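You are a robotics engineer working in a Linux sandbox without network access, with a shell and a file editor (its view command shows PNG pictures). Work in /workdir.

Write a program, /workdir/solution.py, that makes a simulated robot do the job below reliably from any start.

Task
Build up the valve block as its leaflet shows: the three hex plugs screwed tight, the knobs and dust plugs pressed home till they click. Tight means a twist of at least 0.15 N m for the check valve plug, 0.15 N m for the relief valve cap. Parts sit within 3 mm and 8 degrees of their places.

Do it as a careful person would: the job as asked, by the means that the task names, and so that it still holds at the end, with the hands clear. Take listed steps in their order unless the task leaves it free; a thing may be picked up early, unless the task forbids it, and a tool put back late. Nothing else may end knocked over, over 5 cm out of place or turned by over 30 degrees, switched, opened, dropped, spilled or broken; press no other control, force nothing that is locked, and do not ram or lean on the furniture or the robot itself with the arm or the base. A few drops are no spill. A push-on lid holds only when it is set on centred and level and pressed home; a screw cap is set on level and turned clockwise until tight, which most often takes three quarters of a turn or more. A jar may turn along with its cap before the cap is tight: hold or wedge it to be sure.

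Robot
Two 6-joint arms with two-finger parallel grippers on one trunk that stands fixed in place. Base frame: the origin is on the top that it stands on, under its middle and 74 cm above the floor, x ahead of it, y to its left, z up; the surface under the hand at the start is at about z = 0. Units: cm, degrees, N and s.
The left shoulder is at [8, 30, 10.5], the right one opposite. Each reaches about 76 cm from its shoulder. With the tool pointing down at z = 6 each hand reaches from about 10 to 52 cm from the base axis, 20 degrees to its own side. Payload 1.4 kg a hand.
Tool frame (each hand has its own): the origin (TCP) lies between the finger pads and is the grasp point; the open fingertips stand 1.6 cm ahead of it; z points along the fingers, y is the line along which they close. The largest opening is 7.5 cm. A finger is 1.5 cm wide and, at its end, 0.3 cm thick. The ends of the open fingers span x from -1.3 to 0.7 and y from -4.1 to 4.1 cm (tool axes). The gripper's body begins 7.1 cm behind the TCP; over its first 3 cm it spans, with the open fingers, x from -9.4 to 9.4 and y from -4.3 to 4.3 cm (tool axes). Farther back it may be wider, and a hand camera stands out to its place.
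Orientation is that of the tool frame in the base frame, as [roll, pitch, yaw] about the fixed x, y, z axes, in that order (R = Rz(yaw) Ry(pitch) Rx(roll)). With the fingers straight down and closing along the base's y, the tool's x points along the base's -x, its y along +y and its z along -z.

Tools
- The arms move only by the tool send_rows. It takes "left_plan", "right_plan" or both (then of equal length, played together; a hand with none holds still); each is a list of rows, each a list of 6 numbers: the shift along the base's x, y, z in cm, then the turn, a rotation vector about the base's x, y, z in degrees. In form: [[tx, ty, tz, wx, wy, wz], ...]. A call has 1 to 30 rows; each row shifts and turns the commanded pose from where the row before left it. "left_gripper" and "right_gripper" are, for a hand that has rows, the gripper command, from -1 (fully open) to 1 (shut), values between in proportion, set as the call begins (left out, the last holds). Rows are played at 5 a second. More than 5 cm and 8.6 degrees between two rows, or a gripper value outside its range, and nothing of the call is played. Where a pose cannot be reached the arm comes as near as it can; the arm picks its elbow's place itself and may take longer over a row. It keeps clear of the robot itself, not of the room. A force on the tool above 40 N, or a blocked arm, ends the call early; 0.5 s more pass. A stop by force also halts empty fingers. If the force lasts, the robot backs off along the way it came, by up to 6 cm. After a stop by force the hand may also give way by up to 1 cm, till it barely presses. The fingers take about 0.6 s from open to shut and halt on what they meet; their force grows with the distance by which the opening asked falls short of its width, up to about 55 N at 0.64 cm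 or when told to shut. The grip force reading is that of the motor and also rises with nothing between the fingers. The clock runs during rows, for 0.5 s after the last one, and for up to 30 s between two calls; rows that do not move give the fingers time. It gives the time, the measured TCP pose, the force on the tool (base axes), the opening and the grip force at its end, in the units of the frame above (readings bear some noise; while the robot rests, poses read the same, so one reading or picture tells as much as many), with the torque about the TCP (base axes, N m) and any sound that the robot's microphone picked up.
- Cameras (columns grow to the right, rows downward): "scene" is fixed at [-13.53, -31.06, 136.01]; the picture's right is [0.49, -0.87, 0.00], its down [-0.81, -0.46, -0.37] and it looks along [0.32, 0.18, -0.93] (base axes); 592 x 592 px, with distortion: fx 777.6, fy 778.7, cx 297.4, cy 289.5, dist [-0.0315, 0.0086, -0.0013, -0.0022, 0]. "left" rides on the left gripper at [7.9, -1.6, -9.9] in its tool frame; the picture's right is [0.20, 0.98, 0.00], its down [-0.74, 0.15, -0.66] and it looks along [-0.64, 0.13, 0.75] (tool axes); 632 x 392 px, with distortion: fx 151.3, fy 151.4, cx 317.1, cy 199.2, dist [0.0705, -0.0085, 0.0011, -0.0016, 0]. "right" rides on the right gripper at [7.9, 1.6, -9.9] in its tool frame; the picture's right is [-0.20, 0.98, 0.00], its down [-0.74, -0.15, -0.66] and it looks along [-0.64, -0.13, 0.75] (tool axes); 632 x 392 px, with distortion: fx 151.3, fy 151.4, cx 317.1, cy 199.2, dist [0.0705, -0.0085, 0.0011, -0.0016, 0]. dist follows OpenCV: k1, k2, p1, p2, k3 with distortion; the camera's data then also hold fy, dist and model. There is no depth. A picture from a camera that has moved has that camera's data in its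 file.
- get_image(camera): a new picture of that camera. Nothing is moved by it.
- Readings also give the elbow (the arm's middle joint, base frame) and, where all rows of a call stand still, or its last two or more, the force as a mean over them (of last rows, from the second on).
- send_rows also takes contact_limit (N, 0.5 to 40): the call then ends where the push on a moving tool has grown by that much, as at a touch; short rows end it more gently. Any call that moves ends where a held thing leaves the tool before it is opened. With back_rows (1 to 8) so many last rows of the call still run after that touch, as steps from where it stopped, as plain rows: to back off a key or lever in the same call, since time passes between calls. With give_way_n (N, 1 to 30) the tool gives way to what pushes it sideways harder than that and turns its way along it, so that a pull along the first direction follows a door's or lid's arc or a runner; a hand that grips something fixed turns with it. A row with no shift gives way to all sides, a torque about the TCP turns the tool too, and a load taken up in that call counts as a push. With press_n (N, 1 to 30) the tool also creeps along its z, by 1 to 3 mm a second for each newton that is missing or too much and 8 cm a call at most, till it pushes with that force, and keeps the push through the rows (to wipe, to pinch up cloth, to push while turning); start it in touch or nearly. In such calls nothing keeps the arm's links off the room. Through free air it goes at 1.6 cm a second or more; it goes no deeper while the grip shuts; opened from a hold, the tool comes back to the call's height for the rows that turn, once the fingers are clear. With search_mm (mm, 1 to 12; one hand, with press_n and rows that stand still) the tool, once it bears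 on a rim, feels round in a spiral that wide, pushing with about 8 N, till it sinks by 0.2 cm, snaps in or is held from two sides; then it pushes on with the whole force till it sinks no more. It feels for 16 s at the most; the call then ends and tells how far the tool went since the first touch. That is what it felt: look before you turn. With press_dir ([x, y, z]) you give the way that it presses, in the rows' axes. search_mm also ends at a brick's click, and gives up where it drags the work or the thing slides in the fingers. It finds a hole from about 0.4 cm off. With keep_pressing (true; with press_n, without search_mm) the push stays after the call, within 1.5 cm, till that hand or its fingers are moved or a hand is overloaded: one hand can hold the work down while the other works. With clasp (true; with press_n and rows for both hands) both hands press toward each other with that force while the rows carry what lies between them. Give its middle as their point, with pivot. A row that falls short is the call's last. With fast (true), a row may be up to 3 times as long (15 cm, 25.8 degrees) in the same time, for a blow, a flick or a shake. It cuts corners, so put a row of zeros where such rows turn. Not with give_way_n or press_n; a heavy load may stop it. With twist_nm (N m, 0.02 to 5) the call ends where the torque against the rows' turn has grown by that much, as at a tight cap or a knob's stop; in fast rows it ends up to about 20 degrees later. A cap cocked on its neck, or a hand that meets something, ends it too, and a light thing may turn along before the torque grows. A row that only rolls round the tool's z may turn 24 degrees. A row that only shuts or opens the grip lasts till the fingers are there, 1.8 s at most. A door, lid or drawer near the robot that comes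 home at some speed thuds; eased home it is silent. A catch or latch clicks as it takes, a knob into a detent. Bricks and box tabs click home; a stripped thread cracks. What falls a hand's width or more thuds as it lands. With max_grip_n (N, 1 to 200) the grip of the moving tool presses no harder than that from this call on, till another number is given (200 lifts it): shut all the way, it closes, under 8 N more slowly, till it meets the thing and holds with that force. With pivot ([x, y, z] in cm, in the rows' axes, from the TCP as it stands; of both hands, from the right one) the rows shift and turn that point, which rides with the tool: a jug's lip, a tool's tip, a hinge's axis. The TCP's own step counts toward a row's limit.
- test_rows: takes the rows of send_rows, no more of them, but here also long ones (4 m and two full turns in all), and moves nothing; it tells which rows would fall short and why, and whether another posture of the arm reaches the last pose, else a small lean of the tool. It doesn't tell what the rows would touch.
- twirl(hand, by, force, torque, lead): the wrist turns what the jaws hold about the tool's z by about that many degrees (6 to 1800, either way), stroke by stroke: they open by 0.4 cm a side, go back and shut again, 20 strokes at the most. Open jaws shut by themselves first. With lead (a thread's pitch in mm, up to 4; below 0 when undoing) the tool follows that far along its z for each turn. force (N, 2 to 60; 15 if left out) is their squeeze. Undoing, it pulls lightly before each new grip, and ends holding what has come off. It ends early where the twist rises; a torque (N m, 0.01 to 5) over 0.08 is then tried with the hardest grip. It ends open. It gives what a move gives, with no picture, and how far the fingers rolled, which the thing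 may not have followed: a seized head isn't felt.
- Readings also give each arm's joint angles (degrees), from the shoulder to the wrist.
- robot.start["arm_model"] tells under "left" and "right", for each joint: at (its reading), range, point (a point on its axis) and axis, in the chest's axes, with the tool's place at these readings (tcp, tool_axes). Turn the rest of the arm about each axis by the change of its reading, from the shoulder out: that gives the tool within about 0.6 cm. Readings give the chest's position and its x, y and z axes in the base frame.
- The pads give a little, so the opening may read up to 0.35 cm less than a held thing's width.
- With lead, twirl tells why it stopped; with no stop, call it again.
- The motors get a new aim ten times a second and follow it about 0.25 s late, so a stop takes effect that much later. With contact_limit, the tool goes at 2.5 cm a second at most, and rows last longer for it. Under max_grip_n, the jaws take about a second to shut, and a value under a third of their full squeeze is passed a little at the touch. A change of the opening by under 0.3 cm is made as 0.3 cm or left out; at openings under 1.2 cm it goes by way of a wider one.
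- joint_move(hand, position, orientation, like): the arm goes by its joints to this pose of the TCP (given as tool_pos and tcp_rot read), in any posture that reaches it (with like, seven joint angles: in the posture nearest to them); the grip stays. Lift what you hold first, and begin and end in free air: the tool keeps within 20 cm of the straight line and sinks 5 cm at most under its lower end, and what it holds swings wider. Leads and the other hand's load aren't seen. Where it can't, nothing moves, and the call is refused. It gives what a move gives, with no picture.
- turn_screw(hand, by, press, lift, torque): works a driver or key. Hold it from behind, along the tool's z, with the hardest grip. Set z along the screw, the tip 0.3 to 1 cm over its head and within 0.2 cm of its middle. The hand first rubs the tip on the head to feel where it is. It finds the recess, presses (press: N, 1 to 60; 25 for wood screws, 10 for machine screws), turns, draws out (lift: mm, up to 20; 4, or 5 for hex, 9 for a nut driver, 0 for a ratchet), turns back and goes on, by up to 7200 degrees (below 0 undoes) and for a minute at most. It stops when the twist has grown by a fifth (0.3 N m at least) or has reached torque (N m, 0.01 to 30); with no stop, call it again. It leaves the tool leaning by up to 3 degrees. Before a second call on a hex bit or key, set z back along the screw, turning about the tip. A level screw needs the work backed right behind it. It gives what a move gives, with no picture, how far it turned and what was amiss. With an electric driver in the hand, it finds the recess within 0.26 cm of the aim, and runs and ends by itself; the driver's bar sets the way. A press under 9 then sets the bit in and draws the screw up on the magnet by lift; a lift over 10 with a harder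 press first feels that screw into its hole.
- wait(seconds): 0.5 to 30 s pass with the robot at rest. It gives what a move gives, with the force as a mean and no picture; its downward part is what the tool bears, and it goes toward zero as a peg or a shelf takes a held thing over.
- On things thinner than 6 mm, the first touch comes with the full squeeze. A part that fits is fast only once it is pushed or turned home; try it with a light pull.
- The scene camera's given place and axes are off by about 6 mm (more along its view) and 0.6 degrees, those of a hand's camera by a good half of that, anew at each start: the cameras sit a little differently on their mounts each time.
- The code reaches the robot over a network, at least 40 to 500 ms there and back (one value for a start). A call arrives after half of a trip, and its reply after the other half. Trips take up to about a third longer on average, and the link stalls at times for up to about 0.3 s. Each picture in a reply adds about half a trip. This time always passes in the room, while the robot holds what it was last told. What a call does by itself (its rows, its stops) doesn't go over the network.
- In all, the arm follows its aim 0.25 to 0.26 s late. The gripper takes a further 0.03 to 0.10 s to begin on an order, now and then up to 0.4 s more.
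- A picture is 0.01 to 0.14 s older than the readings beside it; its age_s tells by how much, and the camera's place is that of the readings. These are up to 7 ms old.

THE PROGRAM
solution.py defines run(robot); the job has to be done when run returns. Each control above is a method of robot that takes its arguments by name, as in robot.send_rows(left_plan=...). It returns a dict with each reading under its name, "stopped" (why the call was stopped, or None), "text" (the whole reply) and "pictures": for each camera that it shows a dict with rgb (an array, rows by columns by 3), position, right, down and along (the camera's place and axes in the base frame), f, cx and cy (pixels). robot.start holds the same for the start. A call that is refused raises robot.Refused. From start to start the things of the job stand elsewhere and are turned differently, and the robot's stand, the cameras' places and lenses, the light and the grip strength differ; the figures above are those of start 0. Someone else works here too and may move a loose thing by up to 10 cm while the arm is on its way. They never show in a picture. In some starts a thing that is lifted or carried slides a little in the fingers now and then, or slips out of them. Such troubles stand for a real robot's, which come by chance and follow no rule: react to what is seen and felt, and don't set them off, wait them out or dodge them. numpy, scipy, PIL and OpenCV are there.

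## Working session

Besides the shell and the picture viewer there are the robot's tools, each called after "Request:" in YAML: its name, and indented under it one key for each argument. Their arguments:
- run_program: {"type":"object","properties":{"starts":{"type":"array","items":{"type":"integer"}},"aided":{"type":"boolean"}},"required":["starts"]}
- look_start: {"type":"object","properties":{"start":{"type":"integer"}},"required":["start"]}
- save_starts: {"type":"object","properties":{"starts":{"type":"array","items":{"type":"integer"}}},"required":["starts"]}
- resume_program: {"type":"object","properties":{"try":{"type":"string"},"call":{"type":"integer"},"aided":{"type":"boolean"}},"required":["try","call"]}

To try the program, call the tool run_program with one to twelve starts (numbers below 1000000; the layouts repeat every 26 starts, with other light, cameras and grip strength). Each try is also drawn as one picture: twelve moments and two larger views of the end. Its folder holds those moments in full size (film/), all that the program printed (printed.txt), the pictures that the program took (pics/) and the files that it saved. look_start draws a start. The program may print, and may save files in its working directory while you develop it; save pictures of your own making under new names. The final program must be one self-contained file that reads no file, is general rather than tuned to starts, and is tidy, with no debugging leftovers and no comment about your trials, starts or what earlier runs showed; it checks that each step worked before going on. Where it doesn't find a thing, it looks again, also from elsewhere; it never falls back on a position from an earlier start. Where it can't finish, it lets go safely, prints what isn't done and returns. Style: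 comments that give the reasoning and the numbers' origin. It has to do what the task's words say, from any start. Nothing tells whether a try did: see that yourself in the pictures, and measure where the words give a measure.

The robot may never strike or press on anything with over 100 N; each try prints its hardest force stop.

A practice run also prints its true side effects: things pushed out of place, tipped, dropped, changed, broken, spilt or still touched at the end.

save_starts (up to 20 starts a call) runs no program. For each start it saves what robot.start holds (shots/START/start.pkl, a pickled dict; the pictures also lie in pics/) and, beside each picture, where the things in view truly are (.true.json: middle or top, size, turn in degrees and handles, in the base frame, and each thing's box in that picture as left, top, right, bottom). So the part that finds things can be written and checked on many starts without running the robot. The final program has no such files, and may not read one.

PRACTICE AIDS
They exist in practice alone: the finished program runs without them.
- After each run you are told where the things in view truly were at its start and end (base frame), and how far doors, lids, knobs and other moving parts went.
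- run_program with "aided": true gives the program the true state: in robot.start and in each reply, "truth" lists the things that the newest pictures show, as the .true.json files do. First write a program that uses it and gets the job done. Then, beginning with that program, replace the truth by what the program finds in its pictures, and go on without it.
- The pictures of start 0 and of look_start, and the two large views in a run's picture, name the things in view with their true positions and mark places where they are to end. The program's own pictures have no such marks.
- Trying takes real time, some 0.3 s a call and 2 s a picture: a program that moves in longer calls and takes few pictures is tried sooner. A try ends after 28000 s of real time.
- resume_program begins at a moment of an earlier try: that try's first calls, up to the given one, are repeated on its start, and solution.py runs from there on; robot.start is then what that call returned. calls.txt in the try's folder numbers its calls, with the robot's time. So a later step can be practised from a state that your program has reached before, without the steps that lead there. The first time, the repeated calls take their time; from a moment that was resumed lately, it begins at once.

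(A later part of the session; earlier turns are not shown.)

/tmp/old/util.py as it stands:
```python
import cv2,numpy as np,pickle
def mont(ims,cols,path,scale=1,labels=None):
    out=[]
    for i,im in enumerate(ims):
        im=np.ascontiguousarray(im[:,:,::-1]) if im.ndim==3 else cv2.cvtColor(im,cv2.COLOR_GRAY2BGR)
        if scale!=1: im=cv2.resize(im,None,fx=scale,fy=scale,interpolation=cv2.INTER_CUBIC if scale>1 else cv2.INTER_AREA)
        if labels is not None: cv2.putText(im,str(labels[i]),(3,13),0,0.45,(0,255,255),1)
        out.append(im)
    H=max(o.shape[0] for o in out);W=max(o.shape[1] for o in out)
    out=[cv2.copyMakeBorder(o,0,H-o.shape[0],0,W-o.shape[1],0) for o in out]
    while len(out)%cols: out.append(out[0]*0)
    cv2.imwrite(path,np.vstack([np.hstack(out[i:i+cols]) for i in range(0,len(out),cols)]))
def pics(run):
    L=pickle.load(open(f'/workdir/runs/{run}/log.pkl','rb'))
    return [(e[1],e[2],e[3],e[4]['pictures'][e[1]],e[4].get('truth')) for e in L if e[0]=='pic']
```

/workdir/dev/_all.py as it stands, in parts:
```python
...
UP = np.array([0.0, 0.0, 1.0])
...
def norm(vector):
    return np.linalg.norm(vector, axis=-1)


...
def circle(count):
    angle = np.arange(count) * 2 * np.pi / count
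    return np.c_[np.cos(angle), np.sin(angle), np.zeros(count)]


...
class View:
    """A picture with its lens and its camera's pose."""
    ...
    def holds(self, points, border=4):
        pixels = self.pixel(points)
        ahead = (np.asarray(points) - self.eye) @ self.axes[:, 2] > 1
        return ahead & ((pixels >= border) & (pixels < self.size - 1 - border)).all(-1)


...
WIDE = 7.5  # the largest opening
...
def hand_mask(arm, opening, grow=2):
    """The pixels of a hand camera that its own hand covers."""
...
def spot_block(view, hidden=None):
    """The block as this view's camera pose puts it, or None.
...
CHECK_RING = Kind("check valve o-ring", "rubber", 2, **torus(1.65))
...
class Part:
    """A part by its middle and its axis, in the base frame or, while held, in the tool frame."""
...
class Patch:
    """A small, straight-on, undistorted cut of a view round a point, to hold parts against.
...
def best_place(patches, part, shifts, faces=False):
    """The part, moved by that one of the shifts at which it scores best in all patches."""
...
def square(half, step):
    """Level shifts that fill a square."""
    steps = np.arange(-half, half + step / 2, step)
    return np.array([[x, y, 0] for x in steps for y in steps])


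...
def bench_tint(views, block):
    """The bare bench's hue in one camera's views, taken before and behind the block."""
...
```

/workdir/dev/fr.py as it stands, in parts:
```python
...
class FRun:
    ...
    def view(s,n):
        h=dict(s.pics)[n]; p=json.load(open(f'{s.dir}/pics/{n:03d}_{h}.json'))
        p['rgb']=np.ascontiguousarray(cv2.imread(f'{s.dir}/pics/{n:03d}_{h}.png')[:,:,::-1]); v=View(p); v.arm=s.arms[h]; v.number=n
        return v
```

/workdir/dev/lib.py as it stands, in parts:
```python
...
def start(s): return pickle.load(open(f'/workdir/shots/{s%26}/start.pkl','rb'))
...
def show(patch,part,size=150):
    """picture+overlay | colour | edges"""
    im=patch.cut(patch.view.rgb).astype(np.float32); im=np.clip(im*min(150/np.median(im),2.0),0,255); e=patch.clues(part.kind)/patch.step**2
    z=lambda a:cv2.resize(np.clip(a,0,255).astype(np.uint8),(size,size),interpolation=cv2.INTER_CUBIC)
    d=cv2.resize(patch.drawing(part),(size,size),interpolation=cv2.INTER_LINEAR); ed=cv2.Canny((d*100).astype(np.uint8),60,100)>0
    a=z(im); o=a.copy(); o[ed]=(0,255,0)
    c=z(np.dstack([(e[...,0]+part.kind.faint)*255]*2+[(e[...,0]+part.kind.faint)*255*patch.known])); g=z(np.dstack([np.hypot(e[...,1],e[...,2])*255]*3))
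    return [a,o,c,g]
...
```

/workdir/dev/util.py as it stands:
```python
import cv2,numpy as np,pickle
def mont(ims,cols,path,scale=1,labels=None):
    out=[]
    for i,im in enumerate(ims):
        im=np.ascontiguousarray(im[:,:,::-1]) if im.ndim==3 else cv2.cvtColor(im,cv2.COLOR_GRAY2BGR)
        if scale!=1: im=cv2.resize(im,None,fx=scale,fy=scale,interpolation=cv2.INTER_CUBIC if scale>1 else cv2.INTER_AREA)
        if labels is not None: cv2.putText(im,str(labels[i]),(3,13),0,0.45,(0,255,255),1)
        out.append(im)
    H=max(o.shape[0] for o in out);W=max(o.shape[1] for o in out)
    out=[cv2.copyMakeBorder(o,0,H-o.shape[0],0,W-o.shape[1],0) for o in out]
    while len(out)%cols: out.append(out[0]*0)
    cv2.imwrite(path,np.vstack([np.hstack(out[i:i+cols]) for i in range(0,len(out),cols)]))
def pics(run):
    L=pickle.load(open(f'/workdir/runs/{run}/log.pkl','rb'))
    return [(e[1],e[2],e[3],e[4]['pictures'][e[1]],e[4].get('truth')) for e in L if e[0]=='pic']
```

```bash
cd /workdir && sed -n 130,459p src/20_arm.py
```

```text
        for count in range(rounds + 1):
            now, now_axes, points, spindles = self.chain(joints)
            twist = np.radians(turn_of(axes @ transposed(now_axes))) * self.LEVER
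            error = np.concatenate([point - now, twist], -1)
            if count == rounds or norm(error).max() < 0.002:
                break
            rows = np.concatenate([np.cross(spindles, now[..., None, :] - points),
                                   spindles * self.LEVER], -1)
            step = np.degrees(np.linalg.solve(rows @ transposed(rows) + 0.2 * np.eye(6),
                                              rows @ error[..., None])[..., 0])
            step *= np.minimum(1, 30 / (np.abs(step).max(-1, keepdims=True) + 1e-9))
            joints = np.clip(joints + step, low, high)
        return joints, norm(error) < 0.03

    def _seed(self, point, axes):
        """The rest posture, swung toward the wrist's place and rolled to the wanted heading."""
        wrist = point + apply(axes, self.rest_axes.T @ (self.points[4] * [0, 0, 1]
                              + self.points[5] * [1, 1, 0] - self.rest_point)) - self.base
        swing = np.degrees(np.arctan2(wrist[..., 1], wrist[..., 0]))
        change = axes @ self.rest_axes.T
        heading = np.degrees(np.arctan2(change[..., 1, 0] - change[..., 0, 1],
                                        change[..., 0, 0] + change[..., 1, 1]))
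        seed = np.broadcast_to(self.rest, swing.shape + (6,)).copy()
        seed[..., 0] += swing * np.sign(self.spindles[0, 2])
        seed[..., 5] += ((heading - swing + 180) % 360 - 180) * np.sign(self.spindles[5, 2])
        return seed

    def balls(self, joints, opening, load=None):
        """Centres and radii of balls that fill the hand, its load, the wrist and the forearm."""
        point, axes, points, _ = self.chain(joints)
        local = hand_balls(self.side)
        if load is not None:
            local = np.vstack([local, np.pad(load.balls(), [(0, 0), (0, 1)])])
        spread = np.multiply.outer(opening, local[:, 4:]) * axes[..., None, :, 1]
        centres = point[..., None, :] + local[:, :3] @ transposed(axes) + spread
        elbow, wrist = points[..., 2, :], points[..., 3, :]
        links = np.stack([points[..., 4, :], wrist, (2 * wrist + elbow) / 3,
                          (wrist + 2 * elbow) / 3, elbow], -2)
        return np.concatenate([centres, links], -2), np.r_[local[:, 3], 4.5, 5.5, 4.0, 4.0, 5.5]

    def own_gap(self, joints):
        """How far the hand is from where the robot stops it short of its own body.

        The robot's padded shapes, as fitted to the answers of test_rows; good to 0.7 cm.
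        """
        point, axes, points, _ = self.chain(joints)
        balls = np.array([[8.5, -2.0 * self.side, -12.0, 2.8], [-9.0, 0, -17.5, 2.5]] + [
            [x, sign * y, z, radius] for sign in (-1, 1) for x, y, z, radius in (
                (-0.6, 5.2, -6.1, 2.9), (-7.2, 4.5, -6.1, 3.5), (-0.4, 3.6, -0.7, 2.8))])
        centres = point[..., None, :] + balls[:, :3] @ transposed(axes)
        gaps = []
        rods = [(points[..., 1, None, :], points[..., 2, None, :], 3.5),
                (np.array([-0.6, 0, 0]), np.array([-0.6, 0, 4.7]), 4.3)]
        for base in (self.base, self.base * [1, -1, 1]):
            rods.append((base + [0, -7, 4.2], base + [0, 7, 4.2], 3.1))
        for start, end, radius in rods:
            share = ((centres - start) * (end - start)).sum(-1) / norm(end - start) ** 2
            nearest = start + np.clip(share, 0, 1)[..., None] * (end - start)
            gaps.append((norm(centres - nearest) - radius - balls[:, 3]).min(-1))
        return np.min(gaps, axis=0)

    @property
    def folded(self):
        return np.abs(self.joints - self.home).max() < 6

    def bulk(self, joints=None):
        """A few big balls round the whole arm, for the other arm to avoid."""
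        point, axes, points, _ = self.chain(self.joints if joints is None else joints)
        hand = point + np.array([[-1, 0, -2], [-5, 0, -7], [-4.4, 0, -14], [7, 0, -10.5]]) @ axes.T
        share = np.linspace(0, 1, 6)[:, None]
        links = [points[i] + share * (points[i + 1] - points[i]) for i in (1, 2)]
        foot = self.base + [[0, 0, 1], [0, 0, 5]]
        return np.vstack([hand, foot] + links), np.r_[5.5, 6.5, 5, 3, np.full(14, 5.0)]

    # -- readings and pictures

    def read(self, reply):
        self.reply = reply
        self.width = reply[self.hand + "_width"]
        self.force = np.array(reply[self.hand + "_wrist_force"])
        self.heard += reply.get("heard") or ""
        self.read_axes = Rotation.from_euler("xyz", reply[self.hand + "_tcp_rot"],
                                             degrees=True).as_matrix()
        # The TCP's reading has finer digits than the joints' readings.
        seed = np.array(reply[self.hand + "_joint angles"])[self.used]
        self.raw = self.solve(reply[self.hand + "_tool_pos"] + self.shift, self.read_axes, seed,
                              margin=-20, rounds=3)[0]
        self.motors = np.clip(self.motors, self.raw - self.BACKLASH, self.raw + self.BACKLASH)

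    def correct(self, error):
        """Takes in that the hand is really that far from where it was thought to be."""
        self.shift, self.local = self.shift + error, self.local + error

    def camera(self, joints, mount=None):
        """The hand camera's pose at these joint angles."""
        mount = self.mount if mount is None else mount
        point, axes = self.pose(joints)
        eye = self.nominal_eye + self.given_axes @ mount[:3]
        return point + axes @ eye, axes @ self.given_axes @ turn(mount[3:])

    def view_from(self, joints):
        """A view without a picture, to work out what the camera would see from there."""
        view = copy.copy(self.lens)
        view.eye, view.axes = self.camera(joints)
        return view

    def in_tool(self, view, mount=None):
        """The same picture with the camera posed in the tool frame."""
        mount = self.mount if mount is None else mount
        local = copy.copy(view)
        local.eye = self.nominal_eye + self.given_axes @ mount[:3]
        local.axes = self.given_axes @ turn(mount[3:])
        local.up = self.pose()[1][2]
        return local

    def picture(self):
        view = View(self.robot.get_image(camera=self.hand)["pictures"][self.hand])
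        # The wrist creeps on after a move; the picture's own axes tell how far.
        _, axes, _, spindles = self.chain(self.raw)
        creep = turn_of(view.axes @ (axes @ self.given_axes).T)
        self.raw[3:] += np.linalg.lstsq(spindles[3:].T, creep, rcond=0.05)[0]
        self.motors = np.clip(self.motors, self.raw - self.BACKLASH, self.raw + self.BACKLASH)
        view.arm, view.motors, view.opening = self, self.motors.copy(), self.width
        view.eye, view.axes = self.camera(self.joints)
        return view

    # -- moves

    def send(self, rows, opening=None, **options):
        if opening is not None:
            options[self.hand + "_gripper"] = float(np.clip(1 - 2 * opening / WIDE, -1, 1))
        options[self.hand + "_plan"] = [[round(float(v), 4) for v in row] for row in rows]
        try:
            self.read(self.robot.send_rows(**options, **self.orders))
            self.orders = {}
        except self.robot.Refused as refusal:
            raise Trouble(f"the robot refused a move: {refusal}") from refusal
        if self.reply["stopped"]:  # the robot then takes the measured pose as its command
            self.command = self.raw.copy()
        if self.load is not None and ("left the tool" in (self.reply["stopped"] or "")
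                                      or self.width < 0.4 * self.held_width):
            raise Dropped(f"the {self.load.kind.name} has left the fingers")
        return self.reply

    def hold(self, rows, opening=None):
        self.send(np.zeros((rows, 6)), opening)

    def shut(self, squeeze, opening=0.0):
        self.orders = dict(max_grip_n=squeeze)
        self.hold(7, opening)

    def let_go(self, opening):
        """Opens the fingers. Rubber would spring out of a firm grip, so that is eased first."""
        eased = self.load is not None and self.load.kind in RINGS
        self.load = None
        if eased:
            self.shut(2)
        self.hold(4, opening)
        self.orders = dict(max_grip_n=200)  # lifts the limit, but only once the fingers are off

    def rows_through(self, commands):
        """Rows that lead from the commanded pose through these commanded joint angles."""
        points, axes = self.pose(np.vstack([self.command, commands]))
        return np.c_[np.diff(points, axis=0), turn_of(axes[1:] @ transposed(axes[:-1]))]

    def follow(self, path, speed=20.0, rest=2, opening=None, free=True, **options):
        """Goes through these joint angles at up to that speed (cm/s).

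        Each joint is commanded past its goal by its lead, the way it is going. A free move,
        which is to touch nothing, shows what the leads are in that posture. Tells whether the
        hand got there.
        """
        path, commands = np.vstack([self.joints, path]), [self.command]
        far = np.abs(path[-1] - path[0]).max() > 8
        if far:  # what was learnt here says little about there
            self.leads = 0.4 * self.leads + 0.6 * self.LEADS
        for start, goal in zip(path, path[1:]):
            heading = np.sign(goal - start) * (np.abs(goal - start) > 0.04)
            lead = np.choose(heading.astype(int), [self.leads.mean(0), *self.leads], mode="wrap")
            count = self.row_count(start, goal, min(speed / 5, 3.6), 6.0)
            aims = np.clip(np.linspace(start, goal, count + 1)[1:] - self.offsets + lead,
                           *(self.limits.T + [[0.3], [-0.3]]))
            count = self.row_count(commands[-1], aims[0], 4.8, 8.4)  # a row's limits: 5 and 8.6
            commands += [*np.linspace(commands[-1], aims[0], count + 1)[1:], *aims[1:]]
        commands, short = commands[1:] + commands[-1:] * rest, False
        while commands and not short:
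            batch, commands = commands[:30], commands[30:]
            rows, self.command = self.rows_through(batch), batch[-1]
            if self.send(rows, opening, **options)["stopped"]:
                return False
            short = "out of reach" in self.reply["text"]
        if short:  # the robot has taken its command back to what it can reach
            self.command = np.clip(self.command, self.motors - self.PLAY, self.motors + self.PLAY)
        if short or free and norm(self.force) > self.FRICTION + 2 * far:  # more while it moves
            return norm(self.pose()[0] - self.pose(goal)[0]) < (0.9 if short and far else 0.5)
        if free and far and rest:
            self.check_command(heading * (np.abs(goal - start) > 2))
        if free and rest >= 3:
            self.learn(heading, heading * (self.joints - start) > 0.03)
        return True

    def row_count(self, start, goal, shift, swing):
        """How many rows of at most that shift and swing lead from one posture to another."""
        points, axes = self.pose(np.linspace(start, goal, 9))
        return 1 + int(8 * max(norm(np.diff(points, axis=0)).max() / shift,
                               norm(turn_of(axes[1:] @ transposed(axes[:-1]))).max() / swing))

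    def check_command(self, heading):
        """Sets the reckoned command right by how the joints trail it after a long move.

        Rows are only steps, and under load the robot may ease its command without telling.
        Up to 0.6 cm of a mismatch is more likely the ripple of the joints' friction.
        """
        trail = self.command - self.motors
        excess = trail - np.where(heading, heading * self.PLAY, trail.clip(-self.PLAY, self.PLAY))
        mismatch = norm(self.pose(self.command)[0] - self.pose(self.command - excess)[0])
        self.command = self.command - excess * (0.12 + 0.78 * ramp(mismatch, 0.6, 1.3))

    def learn(self, heading, moved):
        """Takes how far the joints trail now as their leads; one that stuck needs more."""
        trail = self.command - self.motors
        for leads, sign in zip(self.leads, (1, -1)):
            leads += (heading == sign) * np.where(moved, 0.7 * (trail - leads), 0.12 * sign)
        # The dead band cannot be much narrower or wider than it usually is, nor far off.
        excess = self.leads[0] - self.leads[1]
        excess -= np.clip(excess, 1.2 * self.PLAY, 3.2 * self.PLAY)
        self.leads += excess * [-1 * (heading < 0), 1 * (heading > 0)]
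        self.leads = np.clip(self.leads, self.LEADS - 1.3, self.LEADS + 1.3)

    def line(self, point, axes, seed=None):
        """Joint angles along the straight way to a pose, or None where it leaves the reach."""
        seed = self.joints if seed is None else seed
        start, start_axes = self.pose(seed)
        swing = turn_of(axes @ start_axes.T)
        count = int(max(norm(point - start) / 1.5, norm(swing) / 10)) + 1
        share = np.arange(1, count + 1)[:, None] / count
        path, reached = self.solve(start + share * (point - start),
                                   turn(share * swing) @ start_axes, seed, margin=0.8)
        return path if reached.all() else None

    def slide(self, point, axes, **options):
        path = self.line(point, axes)
        if path is None:
            raise Trouble("the pose is out of reach")
        return self.follow(path, **options)

    def miss(self, point, axes, spot):
        """How far a spot of the tool is from where that pose puts it, and the angle left."""
        now, now_axes = self.pose()
        return point + axes @ spot - now - now_axes @ spot, norm(turn_of(axes @ now_axes.T))

    def rise(self, height):
        """Goes up by that much along the fingers' faces, or as far as the reach allows."""
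        point, axes = self.pose()
        way = unit(UP - axes[2, 1] * axes[:, 1])
        for share in (1, 0.7, 0.4):
            path = self.line(point + share * height * way, axes)
            if path is not None:
                return self.follow(path, speed=6.0, rest=2, free=False)
        return False

    def feel(self, step, depth, firm=False):
        """Goes down by steps till something bears the tool; gives the pose at that touch.

        Friction can feign a light touch, so a firm one has to last through one more step.
        """
        (point, axes), touch = self.pose(), None
        for drop in np.arange(step, depth + 1.2, step):
            before = self.pose()[0][2]
            if touch is None and before < point[2] - depth:
                break
            self.slide(point - drop * UP, axes, speed=3.0, rest=2, free=False)
            stuck = before - self.pose()[0][2] < 0.4 * step
            if self.force[2] <= (3.5 if stuck else self.FRICTION):
                touch = None
            elif firm and touch is None and self.force[2] < 9:
                touch = self.pose()
            else:
                return touch or self.pose()
        return touch

    def push(self, joints, force):
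        """Presses straight down from that posture, by bending each joint for its own share."""
        point, _, points, spindles = self.chain(joints)
        torques = np.cross(spindles, point - points) @ (-force * UP) / 100
        return self.follow([joints + np.degrees(torques / self.STIFFNESS)], speed=3.0, free=False)

    def settle(self, point, axes, within=0.07, spot=(0, 0, TIP), height=0.25):
        """Brings a spot of the tool onto the vertical through where that pose puts it.

        The last tenths of a millimetre are made with the wrist alone, whose lever is short.
        """
        spot = np.asarray(spot, float)
        for _ in range(6):
            off, angle = self.miss(point, axes, spot)
            if norm(off[:2]) > 0.35 or abs(off[2]) > height or angle > 2:
                moved = self.slide(point, axes, speed=5.0, rest=3)
            elif norm(off[:2]) > within:
                now, now_axes, points, spindles = self.chain(self.joints)
                ease = np.array([0.25, 0.05, 0.05, 1.0, 1.0, 0.3])
                pull = np.cross(spindles, now + now_axes @ spot - points)[:, :2].T * ease
                step = np.degrees(ease * (np.linalg.pinv(pull) @ off[:2]))
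                moved = self.follow([self.joints + step], rest=3)
            else:
                return True
            if not moved:
                break
        return False

    def can_reach(self, path, slack=0.6, sink=0.6):
        """Whether the robot lets the hand pass these postures, with room round the last one.

        It knows best where it would meet its own body, so it is asked wherever that is near.
        """
        path = np.asarray(path)
        point, axes = self.pose(path[-1])
        around = self.solve(point + slack * circle(4) - sink * UP, axes, path[-1], margin=0)[0]
        path = np.vstack([path, around])
        if self.own_gap(path).min() > 1.6:
            return True
        # The direct way there may itself meet the body; then it is tried with the arm unfolded.
        for via in ((self.joints + path[0]) / 2, np.r_[path[0, 0], self.rest[1:5], path[0, 5]]):
            way = [*np.linspace(self.joints, via, 4)[1:], *np.linspace(via, path[0], 4)[1:-1]]
            rows = self.rows_through(np.vstack([way, path]) - self.offsets)
            text = self.robot.test_rows(**{self.hand + "_plan": rows.round(3).tolist()})["text"]
            short = re.findall(r"\d+", text.split("(")[0]) if "fall short" in text else []
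            early = [int(row) <= len(way) for row in short]
            if all(early) or not any(early):
                break
        return all(early)
```

```bash
cd /workdir && cat src/50_room.py; cat dev/fr.py dev/sp2.py; cat res.sh build.sh
```

```text
# ---------------------------------------------------------------------------------------------
# What the hands must keep clear of, and ways round it
# ---------------------------------------------------------------------------------------------

TRAY_TOP = 1.8
TRAY_HALF = np.array([11.0, 9.0, TRAY_TOP])
KIT_HALF = np.array([12.1, 11.6, TRAY_TOP])  # the tray of another kit, which stands to the left
FOOT_HALF = np.array([2.2, BLOCK_HALF[1] + 2.3, 0.8])  # the block's two feet
BOLTS = [[0, y, 0.9 - TOP] for y in (12.9, -12.9)]  # the heads in the middle of those


def length(first, second):
    """Roughly how many cm the hand sweeps between two postures."""
    return norm((first - second) * [0.6, 0.6, 0.5, 0.3, 0.3, 0.15])


def box_distance(points, centre, axes, half):
    beyond = np.abs((points - centre) @ axes) - half
    return norm(np.maximum(beyond, 0)) + np.minimum(beyond.max(-1), 0)


def rod_distance(points, centre, axis, radius, half):
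    along = (points - centre) @ axis
    aside = norm(points - centre - along[..., None] * axis) - radius
    along = np.abs(along) - half
    return (np.hypot(np.maximum(aside, 0), np.maximum(along, 0))
            + np.minimum(np.maximum(aside, along), 0))


def meets_box(eye, rays, reach, centre, axes, half):
    """Which rays from the eye enter a box within that reach."""
    rays, eye = rays @ axes, (eye - centre) @ axes
    ends = np.stack([-half - eye, half - eye], -2) / np.where(rays == 0, 1e-9, rays)[..., None, :]
    enter, leave = ends.min(-2).max(-1), ends.max(-2).min(-1)
    return (enter < leave) & (leave > 0) & (enter < reach)


class Room:
    """The bench with all that stands on it, as boxes and rods."""

    def __init__(self, arms):
        self.arms = arms
        self.block = None
        self.trays = []  # (centre, axes, half sizes)
        self.kit, self.pegs = [], []
        self.parts, self.fitted = [], []  # the loose parts, and those built in
        self.surveyed = False
        # Until the leaflet is found, it is taken to be as near as it could stand.
        self.leaflets = [self.board(43.0, 0.0, 0.0, 120.0)]
        self.random = np.random.default_rng(0)

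    @staticmethod
    def board(x, y, heading, half_width):
        """A leaflet by the middle of its foot. It leans back by 18 degrees on a deep stand."""
        axes = turn([0, 0, heading]) @ turn([0, 18, 0])
        half = np.array([10.5, half_width, 20.0])
        return np.array([x, y, 0]) + axes @ [half[0], 0, half[2] - 4], axes, half

    def body(self):
        """The block and its feet."""
        middle, axes = self.block.origin * [1, 1, 0], self.block.axes
        return [(middle, axes, np.r_[BLOCK_HALF, TOP]), (middle, axes, FOOT_HALF)]

    def bolts(self):
        heads = self.block.point(BOLTS) if self.block is not None else ()
        return [(head, UP, 0.75, 0.7) for head in heads]

    def boxes(self):
        boxes = self.trays + self.kit + self.leaflets
        if not self.surveyed:  # nothing on the bench is taller than a spool in its tray
            boxes = boxes + [(np.zeros(3), np.eye(3), np.array([99, 199, 8.3]))]
        if self.block is not None:
            middle = self.block.origin
            boxes = boxes + self.body() + [
                (middle + [0, -69, 0], np.eye(3), np.array([99, 20, 99])),  # the bench's end wall
                (middle + [66, 0, 0], np.eye(3), np.array([20, 199, 99])),  # its back wall
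                (middle + [-58, -60, 0], np.eye(3), np.array([20, 20, 99]))]  # its corner behind
        return boxes

    def level(self, point):
        """The height of what a part at that place (any stack) stands on."""
        flat = np.asarray(point) * [1, 1, 0]
        return np.max([np.zeros(flat.shape[:-1])] + [
            half[2] * (box_distance(flat, centre, axes, half) < 0)
            for centre, axes, half in self.boxes() if half[2] < 8], axis=0)

    def bears(self, part):
        """Whether a part can lie there: within the error of its place, not sunk nor afloat."""
        balls = part.balls()
        gaps = [box_distance(balls[:, :3], *box) for box in self.boxes() if box[2][2] < 8]
        sunk = np.max(balls[:, 3] - (gaps + [rod_distance(balls[:, :3], *bolt)
                                             for bolt in self.bolts()]))
        return sunk < 0.55 and self.level(part.centre + 0.6 * circle(6)).max() > part.foot - 0.1

    def unclear(self, view, points, level, grey=False):
        """Where a view cannot tell about parts that stand on that level.

        That is where something is in front, and for grey parts also where grey things are behind.
        """
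        way = points - view.eye
        reach, rays = norm(way), unit(way)
        if grey:
            reach = np.maximum(reach, (level - view.eye[2]) / np.minimum(rays[..., 2], -1e-3) + 0.3)
        unclear = lookup(view.hidden, view.pixel(points)) > 0
        plates = [(arm.base, np.eye(3), np.array([3.9, 10.3, 0.5])) for arm in self.arms]
        for box in self.boxes() + plates:
            if box[2][2] > level + 0.1 and not (grey and any(box is tray for tray in self.trays)):
                unclear |= meets_box(view.eye, rays, reach, box[0], box[1], box[2] + 0.15 * grey)
        for tray in self.trays if grey and level < 1 else ():
            unclear |= meets_box(view.eye, rays, norm(way), *tray)
        for centre, radius in zip(*view.bulk):
            along = rays @ (centre - view.eye)
            unclear |= ((norm(centre - view.eye) ** 2 - along ** 2 < radius ** 2)
                        & (along > 0) & (along < reach + radius * grey))
        return unclear

    def behind_block(self, eye, points, margin):
        """Whether the block, grown by a margin, hides points from an eye (any stacks)."""
        middle, axes, half = self.body()[0]
        return meets_box(eye, unit(points - eye), norm(points - eye), middle, axes, half + margin)

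    def tall(self):
        """The built-in parts that stand out of the block."""
        return [part for part in self.fitted if part.at(part.kind.length)[2] > TOP + 0.3]

    @staticmethod
    def blank_out(view, mask, parts):
        """Marks the pixels that show these parts, as far as they stand out of the block."""
        for part in parts:
            outline = part.points(part.kind.rings + [0, 0.15]).reshape(-1, 3)
            fill_hull(mask, view.pixel(np.maximum(outline, [-99, -99, TOP])))

    def rods(self, skip=()):
        rods = [(np.zeros(3), UP, 5.0, 4.5), (np.array([-1.0, 0, 0]), UP, 3.0, 60.0)]  # the mast
        rods += [(arm.base, UP, 5.0, 13.5) for arm in self.arms] + self.bolts()
        rods += [peg for peg in self.pegs  # an O-ring may have fallen back onto its peg
                 if not any(part.perched and norm(part.centre - peg[0]) < 1.5 for part in skip)]
        for part in self.parts + self.fitted:
            if part not in skip:
                rods += part.rods()
        return rods

    def clearance(self, arm, joints, opening, load=None, skip=(), now=False):
        """The least gap between the arm at these joint angles (any stack) and anything else.

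        The leaflet, the wall and the robot itself are known less well and count as nearer,
        except at their foot, where the fingertips have to get at what has rolled against them.
        The other arm counts as folded away, unless the question is about now.
        """
        centres, radii = arm.balls(joints, opening, load)
        gap, doubt = centres[..., 2], ramp(centres[..., 2], 1, 7) - 0.3
        for box in self.boxes():
            gap = np.minimum(gap, box_distance(centres, *box) - doubt * (box[2][2] > 15))
        low, high = centres.reshape(-1, 3).min(0) - 12, centres.reshape(-1, 3).max(0) + 12
        for rod in self.rods(skip):
            if (low[:2] < rod[0][:2]).all() and (rod[0][:2] < high[:2]).all():
                gap = np.minimum(gap, rod_distance(centres, *rod))
        gap = (gap - radii).min(-1)
        gap = np.minimum(gap, arm.own_gap(joints) + 0.4)
        points = arm.chain(joints)[2]
        # With the wrist over the arm's own foot, the least error swings the whole arm about.
        gap = np.minimum(gap, norm((points[..., 4, :] - arm.base)[..., :2]) - 8)
        for snag in arm.snags:
            gap = np.minimum(gap, length(joints, snag) / 2 - 1.5)
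        for other in self.arms:
            if other is not arm:
                for centre, radius in zip(*other.bulk(None if now else other.home)):
                    gap = np.minimum(gap, (norm(centres - centre) - radii - radius - 1.5).min(-1))
        return gap

    def route(self, arm, goal, opening, margin=1.5):
        """Joint angles to pass on the way to a goal.

        The shortest way through a net of random postures; a link is checked only once a
        shortest way uses it.
        """
        start = arm.joints

        def gaps(joints):
            return self.clearance(arm, joints, opening, arm.load, now=True)

        ends = gaps(np.array([start, goal]))

        def passable(first, second):
            count = int(length(first, second) / 1.2) + 2
            joints = first + np.linspace(0, 1, count)[:, None] * (second - first)
            # Near either end the arm may be as close to things as it is there.
            needed = np.minimum.reduce([np.full(count, margin)] + [
                gap - 0.15 + 0.12 * length(joints, end) for gap, end in zip(ends, (start, goal))])
            return (gaps(joints) >= needed).all()

        if passable(start, goal):
            return goal[None]
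        for scatter in (0.6, 1.2, 2.0):
            vias = start + self.random.uniform(-0.4, 1.4, (300, 1)).clip(0, 1) * (goal - start)
            vias = vias + self.random.normal(size=(300, 6)) * scatter * [8, 14, 14, 12, 8, 12]
            vias = np.clip(vias, *(arm.limits.T + arm.offsets + [[3], [-3]]))
            nodes = np.vstack([start, goal, vias[gaps(vias) > margin + 0.3][:70]])
            cost = length(nodes[:, None], nodes) + 4
            checked = np.zeros(cost.shape, bool)
            for _ in range(120):
                before = dijkstra(cost, indices=1, return_predecessors=True)[1]
                if before[0] < 0:
                    break
                way = [0]
                while way[-1] != 1:
                    way.append(before[way[-1]])
                for i, j in zip(way, way[1:]):
                    if not checked[i, j] and not passable(nodes[i], nodes[j]):
                        cost[i, j] = cost[j, i] = 0
                        break
                    checked[i, j] = checked[j, i] = True
                else:
                    return nodes[way[1:]]
        raise Trouble("there is no clear way")
"""helpers for runs of the final build (no log): pictures by call number, fitted to the block"""
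from lib import *
import json
class FRun:
    def __init__(s,run,st):
        s.dir=f'/workdir/runs/{run:03d}_start{st}'; s.start=start(st)
        s.pics=sorted((int(f.split('_')[0]),f.split('_')[1][:-4]) for f in os.listdir(s.dir+'/pics') if f.endswith('.png') and not f.startswith('000'))
        s.calls=[l.split() for l in open(s.dir+'/calls.txt')]
        s.arms={h:Arm(s,h) for h in('left','right')}
    def view(s,n):
        h=dict(s.pics)[n]; p=json.load(open(f'{s.dir}/pics/{n:03d}_{h}.json'))
        p['rgb']=np.ascontiguousarray(cv2.imread(f'{s.dir}/pics/{n:03d}_{h}.png')[:,:,::-1]); v=View(p); v.arm=s.arms[h]; v.number=n
        return v
from fr import *
R={True:[],False:[]}; ims=[];lab=[]
for d in sorted(glob.glob('/workdir/runs/03[78]_start*')):
    if d.endswith('273'): continue
    L=open(d+'/notes.txt').read().splitlines(); r=Run(os.path.basename(d))
    done={}
    for l in L:
        m=re.search(r'\[(\d+) p(\d+).*lower \w+ \[valve spool ([+-][\d.]+)\] -> None',l)
        if m: done[float(m[3])]=int(m[2])
    for l in L:
        m=re.search(r'hover \w+ \[(valve spool|spool knob|return spring) ([+-][\d.]+)\].*pic(\d+)',l)
        if not m: continue
        n=int(m[3]); v=r.view(n,False); hid=hand_mask(v.arm,v.opening)
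        f,agree,share=r.block.fit(v,hid)
        if agree>=40 and share>.4: v=f
        for side in (3.3,-3.3):
            filled=n>done.get(side,1e9); own=side==float(m[2])
            if own and not filled: continue
            if m[1]=='spool knob' and float(m[2])<0 and side>0: continue
            b=r.block.point([2.7,side,0]); light=channel(v,'light')
            inner=sample(light,v.pixel(b+np.vstack([k*circle(12) for k in (.15,.35,.55)])))
            outer=sample(light,v.pixel(b+1.3*circle(24)))
            o=np.percentile(outer,70)
            R[filled].append((np.median(inner)/o,np.percentile(inner,80)/o,inner.mean()/o))
            if filled and own and len(ims)<16 or not filled and len(ims)<16 and len(R[False])%4==0: ims.append(crop(v,b,2.5,130)); lab.append(f'{R[filled][-1][1]:.2f}')
for k in R:
    a=np.array(R[k]); print(k,len(a),'min',a.min(0),'p5',np.percentile(a,5,axis=0),'med',np.median(a,0),'max',a.max(0))
mont(ims,8,'../v/a.png',1,lab)
#!/bin/bash
# usage: res.sh run call [extra.py]  (build for resume_program)
cd /workdir; ./build.sh dev/job.py $3; echo "RESUME=('$1',$2)" >> solution.py
#!/bin/bash
# usage: build.sh [dev/expN.py]   (no argument: final program)
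cd /workdir
python - "$@" <<'P'
import glob,sys
s='\n\n'.join(open(f).read() for f in sorted(glob.glob('src/*.py')))
if len(sys.argv)>1:
    s=s.replace('def run(robot)','def _run(robot)')+'\n\n'+open('dev/harness.py').read()+'\n\n'+''.join(open(f).read()+'\n' for f in sys.argv[1:])
open('solution.py','w').write(s)
compile(s,'solution.py','exec')
P
```

```bash
cd /workdir/dev && export OMP_NUM_THREADS=1 && cat lib.py | head -80; ls ../runs/039_start319/pics | grep png | awk -F_ '$1>=295' | tr '\n' ' ' | cut -c1-900; cat ../runs/039_start319/printed.txt | head -30
```

```text
import glob,sys
_src=''.join(open(f).read()+'\n\n' for f in sorted(glob.glob('/workdir/src/*.py')))
open('/workdir/dev/_all.py','w').write(_src)
from _all import *
from util import mont,pics
import pickle
np.set_printoptions(linewidth=200,suppress=True,precision=2)
def start(s): return pickle.load(open(f'/workdir/shots/{s%26}/start.pkl','rb'))
def rpy(a): return Rotation.from_euler('xyz',a,degrees=True).as_matrix()
import os
class Run:
    def __init__(s,name):
        if isinstance(name,tuple): name=f'{name[0]:03d}_start{name[1]}'
        s.name=name; s.dir=f'/workdir/runs/{name}'; s.__dict__.update(pickle.load(open(s.dir+'/log.pkl','rb')))
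        s.files=[f for f in sorted(os.listdir(s.dir+'/pics'),key=lambda f:int(f.split('_')[0])) if f.endswith('.png') and not f.startswith('000_')]
        s.picrep=[e for e in s.log if e[0]=='get_image']; s.files=s.files[len(s.files)-len(s.picrep):]
        e=s.extra
        while 'from' in e:
            d=pickle.load(open(f"/workdir/runs/{e['from'][0]}/log.pkl",'rb')); s.start=d['start']; e=d['extra']
        s.arms={h:Arm(s,h) for h in('left','right')}
        for h,t in s.extra.get('tint',{}).items(): s.arms[h].tint=t
        if 'offsets' in s.extra:
            for h,a in s.arms.items(): a.offsets=s.extra['offsets'][h]; a.mount=s.extra['mount'][h]; a.shift=s.extra.get('shift',{}).get(h,np.zeros(3))
            s.block=Block(*s.extra['block'])
        s.vd={v['number']:v for v in s.views}
    def rgb(s,n): return np.ascontiguousarray(cv2.imread(s.dir+'/pics/'+s.files[n-1])[:,:,::-1])
    def view(s,n,final=True):
        p=dict(list(s.picrep[n-1][2]['pictures'].values())[0]); p['rgb']=s.rgb(n); v=View(p); v.number=n
        if n in s.vd:
            d=s.vd[n]; v.arm=s.arms[d['hand']]; v.motors=d['motors']; v.opening=d['opening']; v.truth=d['truth']
            v.eye,v.axes=v.arm.camera(v.motors+v.arm.offsets) if final else (d['eye'],d['axes'])
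        return v
def crop(v,p,half=2.6,size=110,up=UP):
    """virtual pinhole view centred on p, world-up upright"""
    z=unit(p-v.eye); x=unit(np.cross(z,up)); y=np.cross(z,x); g=np.linspace(-half,half,size)
    P=p+g[None,:,None]*x+g[:,None,None]*y; px=v.pixel(P).astype(np.float32)
    return cv2.remap(v.rgb,px[...,0],px[...,1],cv2.INTER_CUBIC)
def things(r):
    T=[]
    for d in r.views:
        for t in (d['truth'] or []):
            if not any(t['name']==u['name'] and norm(np.array(t['centre'])-u['centre'])<1 for u in T): T.append(t)
    return T
def bench(r):
    """Bench with the run's final calibration and all views furnished"""
    b=Bench.__new__(Bench); b.arms=list(r.arms.values()); b.room=Room(b.arms); b.room.block=r.block; b.views=[]; b.able=b.arms
    for n,d in r.vd.items():
        last=[e for e in r.log[:d['call']] if 'left_tool_pos' in e[2]]
        for a in b.arms:
            if last: a.read(last[-1][2])
        b.views.append(b.furnish(r.view(n)))
    for a in b.arms: a.tint=bench_tint([v for v in b.views if v.arm is a],r.block)
    return b
RUNS=[(9,4),(9,12)]+[(10,s) for s in (26,34,41,43,45,50)]
class _NoRobot:
    def test_rows(s,**k): return {'text':'ok'}
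def snapshot(run,n,cls=None):
    import _all
    class U(pickle.Unpickler):
        def persistent_load(s,p):
            if p[0]=='robot': return _NoRobot()
            if p[0]=='kind': return next(k for k in KINDS if k.name==p[1])
            return getattr(_all,p[1])
    job,t=U(open(f'/workdir/runs/{run}/snap_{n}.pkl','rb')).load()
    return job,t
def show(patch,part,size=150):
    """picture+overlay | colour | edges"""
    im=patch.cut(patch.view.rgb).astype(np.float32); im=np.clip(im*min(150/np.median(im),2.0),0,255); e=patch.clues(part.kind)/patch.step**2
    z=lambda a:cv2.resize(np.clip(a,0,255).astype(np.uint8),(size,size),interpolation=cv2.INTER_CUBIC)
    d=cv2.resize(patch.drawing(part),(size,size),interpolation=cv2.INTER_LINEAR); ed=cv2.Canny((d*100).astype(np.uint8),60,100)>0
    a=z(im); o=a.copy(); o[ed]=(0,255,0)
    c=z(np.dstack([(e[...,0]+part.kind.faint)*255]*2+[(e[...,0]+part.kind.faint)*255*patch.known])); g=z(np.dstack([np.hypot(e[...,1],e[...,2])*255]*3))
    return [a,o,c,g]
_B={}
def scene(rn):
    if rn not in _B:
        r=Run(rn); b=bench(r); V=[v for v in b.views if v.opening>7 and v.eye[2]>14]; find_furniture(b.room,V); _B[rn]=(r,b,V,Finder(b.room))
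    return _B[rn]
Grip.__new__.__defaults__=(0,0,0,0)
1000_left.png 1011_left.png 297_right.png 300_left.png 303_left.png 311_left.png 316_left.png 318_left.png 320_left.png 322_left.png 331_left.png 336_left.png 338_left.png 341_left.png 343_left.png 353_left.png 357_left.png 359_left.png 361_left.png 363_left.png 365_left.png 369_left.png 371_left.png 374_left.png 376_left.png 379_right.png 382_right.png 384_right.png 386_right.png 388_right.png 390_right.png 392_right.png 394_right.png 396_right.png 400_left.png 410_left.png 414_left.png 423_left.png 429_left.png 432_left.png 434_left.png 436_left.png 438_left.png 441_left.png 450_left.png 454_left.png 456_left.png 458_left.png 460_left.png 462_left.png 464_left.png 466_left.png 470_left.png 472_left.png 474_left.png 476_left.png 479_right.png 481_right.png 483_right.png 485_right.png 487_right.png 489_right.png 492_right.png 494_right.png 496_right.png 499_left.png 501_left.png 503_left
Setback with the check valve o-ring: the check valve o-ring is no longer there.
Setback with the check valve o-ring: the check valve o-ring is no longer there.
Setback with the check valve o-ring: the check valve o-ring is no longer there.
Setback with the check valve o-ring: the check valve o-ring is no longer there.
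Setback with the check valve o-ring: something keeps the fingers from the check valve o-ring.
Setback with the check valve o-ring: the check valve o-ring is no longer there.
Setback with the check valve o-ring: the check valve o-ring is no longer there.
Setback with the check valve o-ring: the fingers shut to 0.0 cm, which is no check valve o-ring.
Setback with the check valve o-ring: the check valve o-ring is no longer there.
Setback with the check valve o-ring: the check valve o-ring is no longer there.
Setback with the check valve o-ring: something keeps the fingers from the check valve o-ring.
Setback with the check valve o-ring: the check valve o-ring is no longer there.
Setback with the check valve o-ring: something keeps the fingers from the check valve o-ring.
Setback with the check valve o-ring: something keeps the fingers from the check valve o-ring.
Setback with the check valve o-ring: the check valve o-ring is no longer there.
Setback with the check valve o-ring: something keeps the fingers from the check valve o-ring.
Setback with the check valve o-ring: something keeps the fingers from the check valve o-ring.
Setback with the check valve o-ring: something keeps the fingers from the check valve o-ring.
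Stopped, as something keeps the fingers from the check valve o-ring. Not built in: check valve o-ring, relief valve cap, check valve plug, check valve plug, return spring, return spring, valve spool, valve spool, spool knob, spool knob, red dust plug, blue dust plug.
```

```bash
cd /workdir/runs && grep -h "Dropped" 03[3-8]_start*/notes.txt | cut -c1-150 | head -40; cat ../dev/harness.py | head -90
```

```text
[73 p29 181s]   !! travel Dropped the relief poppet has left the fingers
[101 p37 246s]   !! travel Dropped the relief poppet has left the fingers
[499 p88 1009s]   !! take Dropped the check valve plug has left the fingers
[834 p126 1703s]   !! take Dropped the valve spool has left the fingers
[120 p42 325s]   !! take Dropped the relief poppet has left the fingers
[290 p64 521s]   !! take Dropped the check valve o-ring has left the fingers
[308 p66 550s]   !! take Dropped the check valve o-ring has left the fingers
[390 p90 725s]   !! travel Dropped the check valve o-ring has left the fingers
[759 p104 1628s]   !! take Dropped the return spring has left the fingers
[165 p42 406s]   !! travel Dropped the relief spring has left the fingers
[653 p103 1322s]   !! take Dropped the check valve plug has left the fingers
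[898 p125 1820s]   !! take Dropped the valve spool has left the fingers
[531 p104 1181s]   !! take Dropped the check valve plug has left the fingers
[551 p109 1227s]   !! take Dropped the check valve plug has left the fingers
# ---- dev harness (not part of the final program)
import pickle as _pickle, traceback as _tb, time as _time, os as _os
np.set_printoptions(linewidth=200,suppress=True,precision=2)
_LOG=[]; _NOTES=[]; _STATE={'calls':0,'pics':0,'truth':None,'time':0}
def note(*a):
    _NOTES.append(f"[{_STATE['calls']} p{_STATE['pics']} {_STATE['time']:.0f}s] "+' '.join(str(np.round(x,2)) if isinstance(x,(float,np.floating,np.ndarray)) else str(x) for x in a))
class Recorder:
    def __init__(s,r): s._r=r; s.start=r.start; s.Refused=r.Refused
    def __getattr__(s,name):
        if name.startswith('_'): raise AttributeError(name)
        f=getattr(s._r,name)
        def call(**k):
            r=f(**k); _STATE['calls']+=1
            q=dict(r); q['pictures']={c:{a:b for a,b in p.items() if a!='rgb'} for c,p in r.get('pictures',{}).items()}
            if name=='get_image': _STATE['pics']+=1
            if r.get('truth'): _STATE['truth']=r['truth']
            _STATE['time']=r.get('time',_STATE['time']) or _STATE['time']
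            _LOG.append((name,k,q)); return r
        return call
_VIEWS=[]
_picture=Arm.picture
def _pic(self):
    v=_picture(self); v.number=_STATE['pics']
    _VIEWS.append(dict(number=v.number,call=_STATE['calls'],hand=self.hand,motors=v.motors.copy(),opening=v.opening,offsets=self.offsets.copy(),mount=self.mount.copy(),eye=v.eye.copy(),axes=v.axes.copy(),truth=_LOG[-1][2].get('truth')))
    return v
Arm.picture=_pic
_EXTRA={}
def _finish(robot):
    st={k:v for k,v in robot.start.items()}
    _pickle.dump(dict(start=st,log=_LOG,views=_VIEWS,extra=_EXTRA),open('log.pkl','wb'))
    open('notes.txt','w').write('\n'.join(_NOTES)+'\n')
def run(robot):
    r=Recorder(robot); t=_time.process_time()
    try: _main(r)
    except Exception: print(_tb.format_exc()[-1500:]); note(_tb.format_exc())
    print('calls',_STATE['calls'],'pics',_STATE['pics'],'cpu',round(_time.process_time()-t))
    _finish(robot)
_follow=Arm.follow
def _fol(self,path,*a,**k):
    q0=self.joints.copy(); r=_follow(self,path,*a,**k); g=np.asarray(path)[-1]
    _EXTRA.setdefault('moves',[]).append((self.hand,_STATE['calls'],q0,np.asarray(path).copy(),self.joints.copy(),self.leads.copy(),k.get('rest',2)))
    return r
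Arm.follow=_fol
# ---- snapshots for resume_program
import types as _types
_ZS={}
class _Z:
    def __init__(s,a): s.b=cv2.imencode('.png',a)[1] if a.ndim==2 else cv2.imencode('.jpg',a,[cv2.IMWRITE_JPEG_QUALITY,97,cv2.IMWRITE_JPEG_SAMPLING_FACTOR,cv2.IMWRITE_JPEG_SAMPLING_FACTOR_444])[1]
class _P(_pickle.Pickler):
    def persistent_id(s,o):
        if isinstance(o,Recorder): return ('robot',)
        if isinstance(o,Kind): return ('kind',o.name)
        if isinstance(o,type) and globals().get(o.__name__) is o and o.__module__==Kind.__module__: return ('cls',o.__name__)
    def reducer_override(s,o):
        if isinstance(o,_Z): return (cv2.imdecode,(o.b,-1))
        if type(o).__module__==Kind.__module__ and hasattr(o,'__dict__') and not isinstance(o,(type,_types.FunctionType,Exception)):
            d=dict(o.__dict__)
            if isinstance(o,View):
                d['cache']={}
                for key in ('rgb','hidden'):
                    if key in d and not isinstance(d[key],_Z): d[key]=_ZS.setdefault(id(d[key]),(d[key],None))[1] or _ZS.__setitem__(id(d[key]),(d[key],_Z(d[key]))) or _ZS[id(d[key])][1]
            import copyreg
            return (copyreg._reconstructor,(type(o),object,None),d)
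        return NotImplemented
class _U(_pickle.Unpickler):
    def persistent_load(s,p):
        if p[0]=='robot': return s.robot
        if p[0]=='kind': return next(k for k in KINDS if k.name==p[1])
        return globals()[p[1]]
_SAVED={}
def save(job,tag=''):
    n=_STATE['calls']+_STATE.get('base',0)
    _P(open(f'snap_{n}.pkl','wb')).dump((job,_TRUTH)); note('SNAP',n,tag)
def load(robot,run,n):
    u=_U(open(f'/workdir/runs/{run}/snap_{n}.pkl','rb')); u.robot=robot; _STATE['base']=n
    job,t=u.load(); _TRUTH[:]=t; _EXTRA['from']=(run,n); return job
_TRUTH=[]
def keep(b):
    _EXTRA.update(block=(*b.block.origin[:2],b.block.heading),offsets={a.hand:a.offsets for a in b.arms},mount={a.hand:a.mount for a in b.arms},shift={a.hand:a.shift for a in b.arms},tint={a.hand:getattr(a,'tint',None) for a in b.arms})
def truth_parts(b):
    """parts from the truth of all pictures so far, in my frame"""
    off=b.block.origin-[26.3,round(b.block.origin[1]/5)*5,TOP]; T=[]
    for d in _VIEWS:
        for t in d['truth'] or []:
            if not any(t['name']==u['name'] and norm(np.array(t['centre'])-u['centre'])<1 for u in T): T.append(t)
    return T,off
def true_room(b):
    """fills the room's parts from the saved truth (axes of lying parts from the finder)"""
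    old=b.room.parts; b.room.parts=[]
    for t in _TRUTH:
```

```bash
cd /workdir/dev && export OMP_NUM_THREADS=1 && cat ed.py && cat > lean1.py <<'E'
from fr import *
r=FRun(39,319)
# tint from the early views
V=[r.view(n) for n,h in r.pics[:40] if h=='left'][3:9]
for v in V: v.hidden=hand_mask(v.arm,WIDE)
blk=spot_block(View(r.start['pictures']['scene']))[0]
r.arms['left'].tint=bench_tint(V,blk); print(blk.origin,r.arms['left'].tint)
ims=[];lab=[]
peg=np.array([22.3,37.2,0])
for n,h in [p for p in r.pics if p[0]>=300 and p[1]=='left'][:60]:
    v=r.view(n); c=np.array([23.3,36.8,2.7])
    if not v.holds(c,10) or norm(c-v.eye)>22: continue
    p=Patch(v,c,3.2,0.12)
    lv=best_place([p],Part(CHECK_RING,c),square(1.3,.1))
    ln=max((best_place([p],Part(CHECK_RING,c,UP+.5*w),square(1.3,.1)) for w in circle(12)),key=lambda q:q.gain)
    print(n,'level',lv.centre,round(lv.gain,2),round(lv.match,2),'lean',ln.centre,ln.axis,round(ln.gain,2),round(ln.match,2))
    if len(ims)<24: ims+=[show(p,ln)[0],show(p,ln)[1],show(p,ln)[2]]; lab+=[str(n),'','']
mont(ims,6,'../v/a.png',1,lab)
E
python lean1.py
```

```text
def edit(path,*pairs):
    path=path if path.startswith('/') else __import__('glob').glob('/workdir/src/'+path+'*')[0]
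    s=open(path).read()
    for p in pairs:
        if len(p)==2:
            a,b=p; assert s.count(a)==1,(path,a,s.count(a)); s=s.replace(a,b)
        else:
            a,z,b=p; assert s.count(a)==1,(path,a,s.count(a)); i=s.index(a); j=s.index(z,i+1) if z else len(s); s=s[:i]+b+s[j:]
    open(path,'w').write(s)
[25.41  4.78  6.5 ] [0.16 0.2 ]
303 level [22.4 37.9  2.7] 4.59 0.71 lean [22.2 37.6  2.7] [-0.22 -0.39  0.89] 3.53 0.5
311 level [24.  38.   2.7] 1.02 0.16 lean [23.5 37.8  2.7] [0.45 0.   0.89] 1.55 0.28
316 level [22.1 36.4  2.7] 0.83 0.13 lean [22.6 36.6  2.7] [0.45 0.   0.89] 2.22 0.39
318 level [23.  36.7  2.7] 2.88 0.41 lean [22.8 36.8  2.7] [-0.45  0.    0.89] 3.97 0.61
320 level [22.9 36.8  2.7] 1.72 0.26 lean [23.2 36.9  2.7] [0.39 0.22 0.89] 2.34 0.38
322 level [23.4 37.4  2.7] 0.76 0.11 lean [22.9 37.3  2.7] [0.45 0.   0.89] 2.46 0.42
331 level [24.2 36.6  2.7] 0.59 0.09 lean [23.  37.3  2.7] [0.45 0.   0.89] 1.69 0.29
336 level [24.6 36.2  2.7] 0.61 0.09 lean [23.  37.4  2.7] [0.45 0.   0.89] 2.68 0.47
338 level [22.9 37.2  2.7] 3.64 0.53 lean [22.9 37.2  2.7] [0.39 0.22 0.89] 4.03 0.59
341 level [23.  37.6  2.7] 3.07 0.46 lean [23.  37.6  2.7] [0.45 0.   0.89] 4.61 0.7
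343 level [23.5 37.5  2.7] 0.37 0.05 lean [23.  37.4  2.7] [0.45 0.   0.89] 2.45 0.43
353 level [24.  36.3  2.7] 0.54 0.08 lean [23.1 37.5  2.7] [0.45 0.   0.89] 1.83 0.33
357 level [23.  38.1  2.7] 1.39 0.2 lean [23.1 38.1  2.7] [-0.   -0.45  0.89] 1.99 0.31
400 level [23.3 37.3  2.7] 1.12 0.17 lean [22.9 37.1  2.7] [0.39 0.22 0.89] 2.39 0.41
410 level [23.5 37.2  2.7] 0.87 0.13 lean [23.  37.1  2.7] [0.45 0.   0.89] 1.56 0.25
414 level [23.1 37.2  2.7] 1.87 0.28 lean [22.9 37.   2.7] [0.39 0.22 0.89] 2.55 0.41
423 level [23.1 37.1  2.7] 1.34 0.2 lean [23.  37.   2.7] [0.39 0.22 0.89] 2.14 0.35
429 level [22.6 37.4  2.7] 0.87 0.13 lean [23.  37.4  2.7] [0.45 0.   0.89] 2.92 0.5
432 level [23.3 36.9  2.7] 3.95 0.58 lean [23.3 36.9  2.7] [ 0.22 -0.39  0.89] 4.27 0.62
434 level [23.  37.3  2.7] 0.6 0.1 lean [23.1 37.2  2.7] [0.45 0.   0.89] 1.96 0.33
441 level [22.6 36.7  2.7] 0.46 0.07 lean [22.6 36.7  2.7] [0.45 0.   0.89] 2.65 0.47
450 level [22.2 36.2  2.7] 0.91 0.14 lean [22.6 36.1  2.7] [ 0.39 -0.22  0.89] 2.68 0.46
454 level [23.2 37.8  2.7] 2.83 0.4 lean [23.4 37.8  2.7] [0.45 0.   0.89] 3.46 0.53
464 level [22.2 36.7  2.7] 3.1 0.43 lean [22.4 36.7  2.7] [-0.45  0.    0.89] 4.1 0.6
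474 level [22.  37.2  2.7] 1.03 0.19 lean [22.3 36.8  2.7] [ 0.39 -0.22  0.89] 1.8 0.37
476 level [22.6 36.8  2.7] 4.2 0.62 lean [22.7 36.7  2.7] [ 0.22 -0.39  0.89] 4.69 0.66
499 level [23.1 36.2  2.7] 0.43 0.06 lean [22.6 36.4  2.7] [ 0.39 -0.22  0.89] 2.52 0.45
501 level [22.8 36.3  2.7] 1.97 0.3 lean [23.  36.3  2.7] [ 0.39 -0.22  0.89] 3.13 0.47
503 level [23.1 37.   2.7] 2.12 0.31 lean [23.  37.2  2.7] [ 0.39 -0.22  0.89] 3.78 0.6
531 level [22.7 36.2  2.7] 2.71 0.37 lean [22.6 36.3  2.7] [0.45 0.   0.89] 3.62 0.53
```

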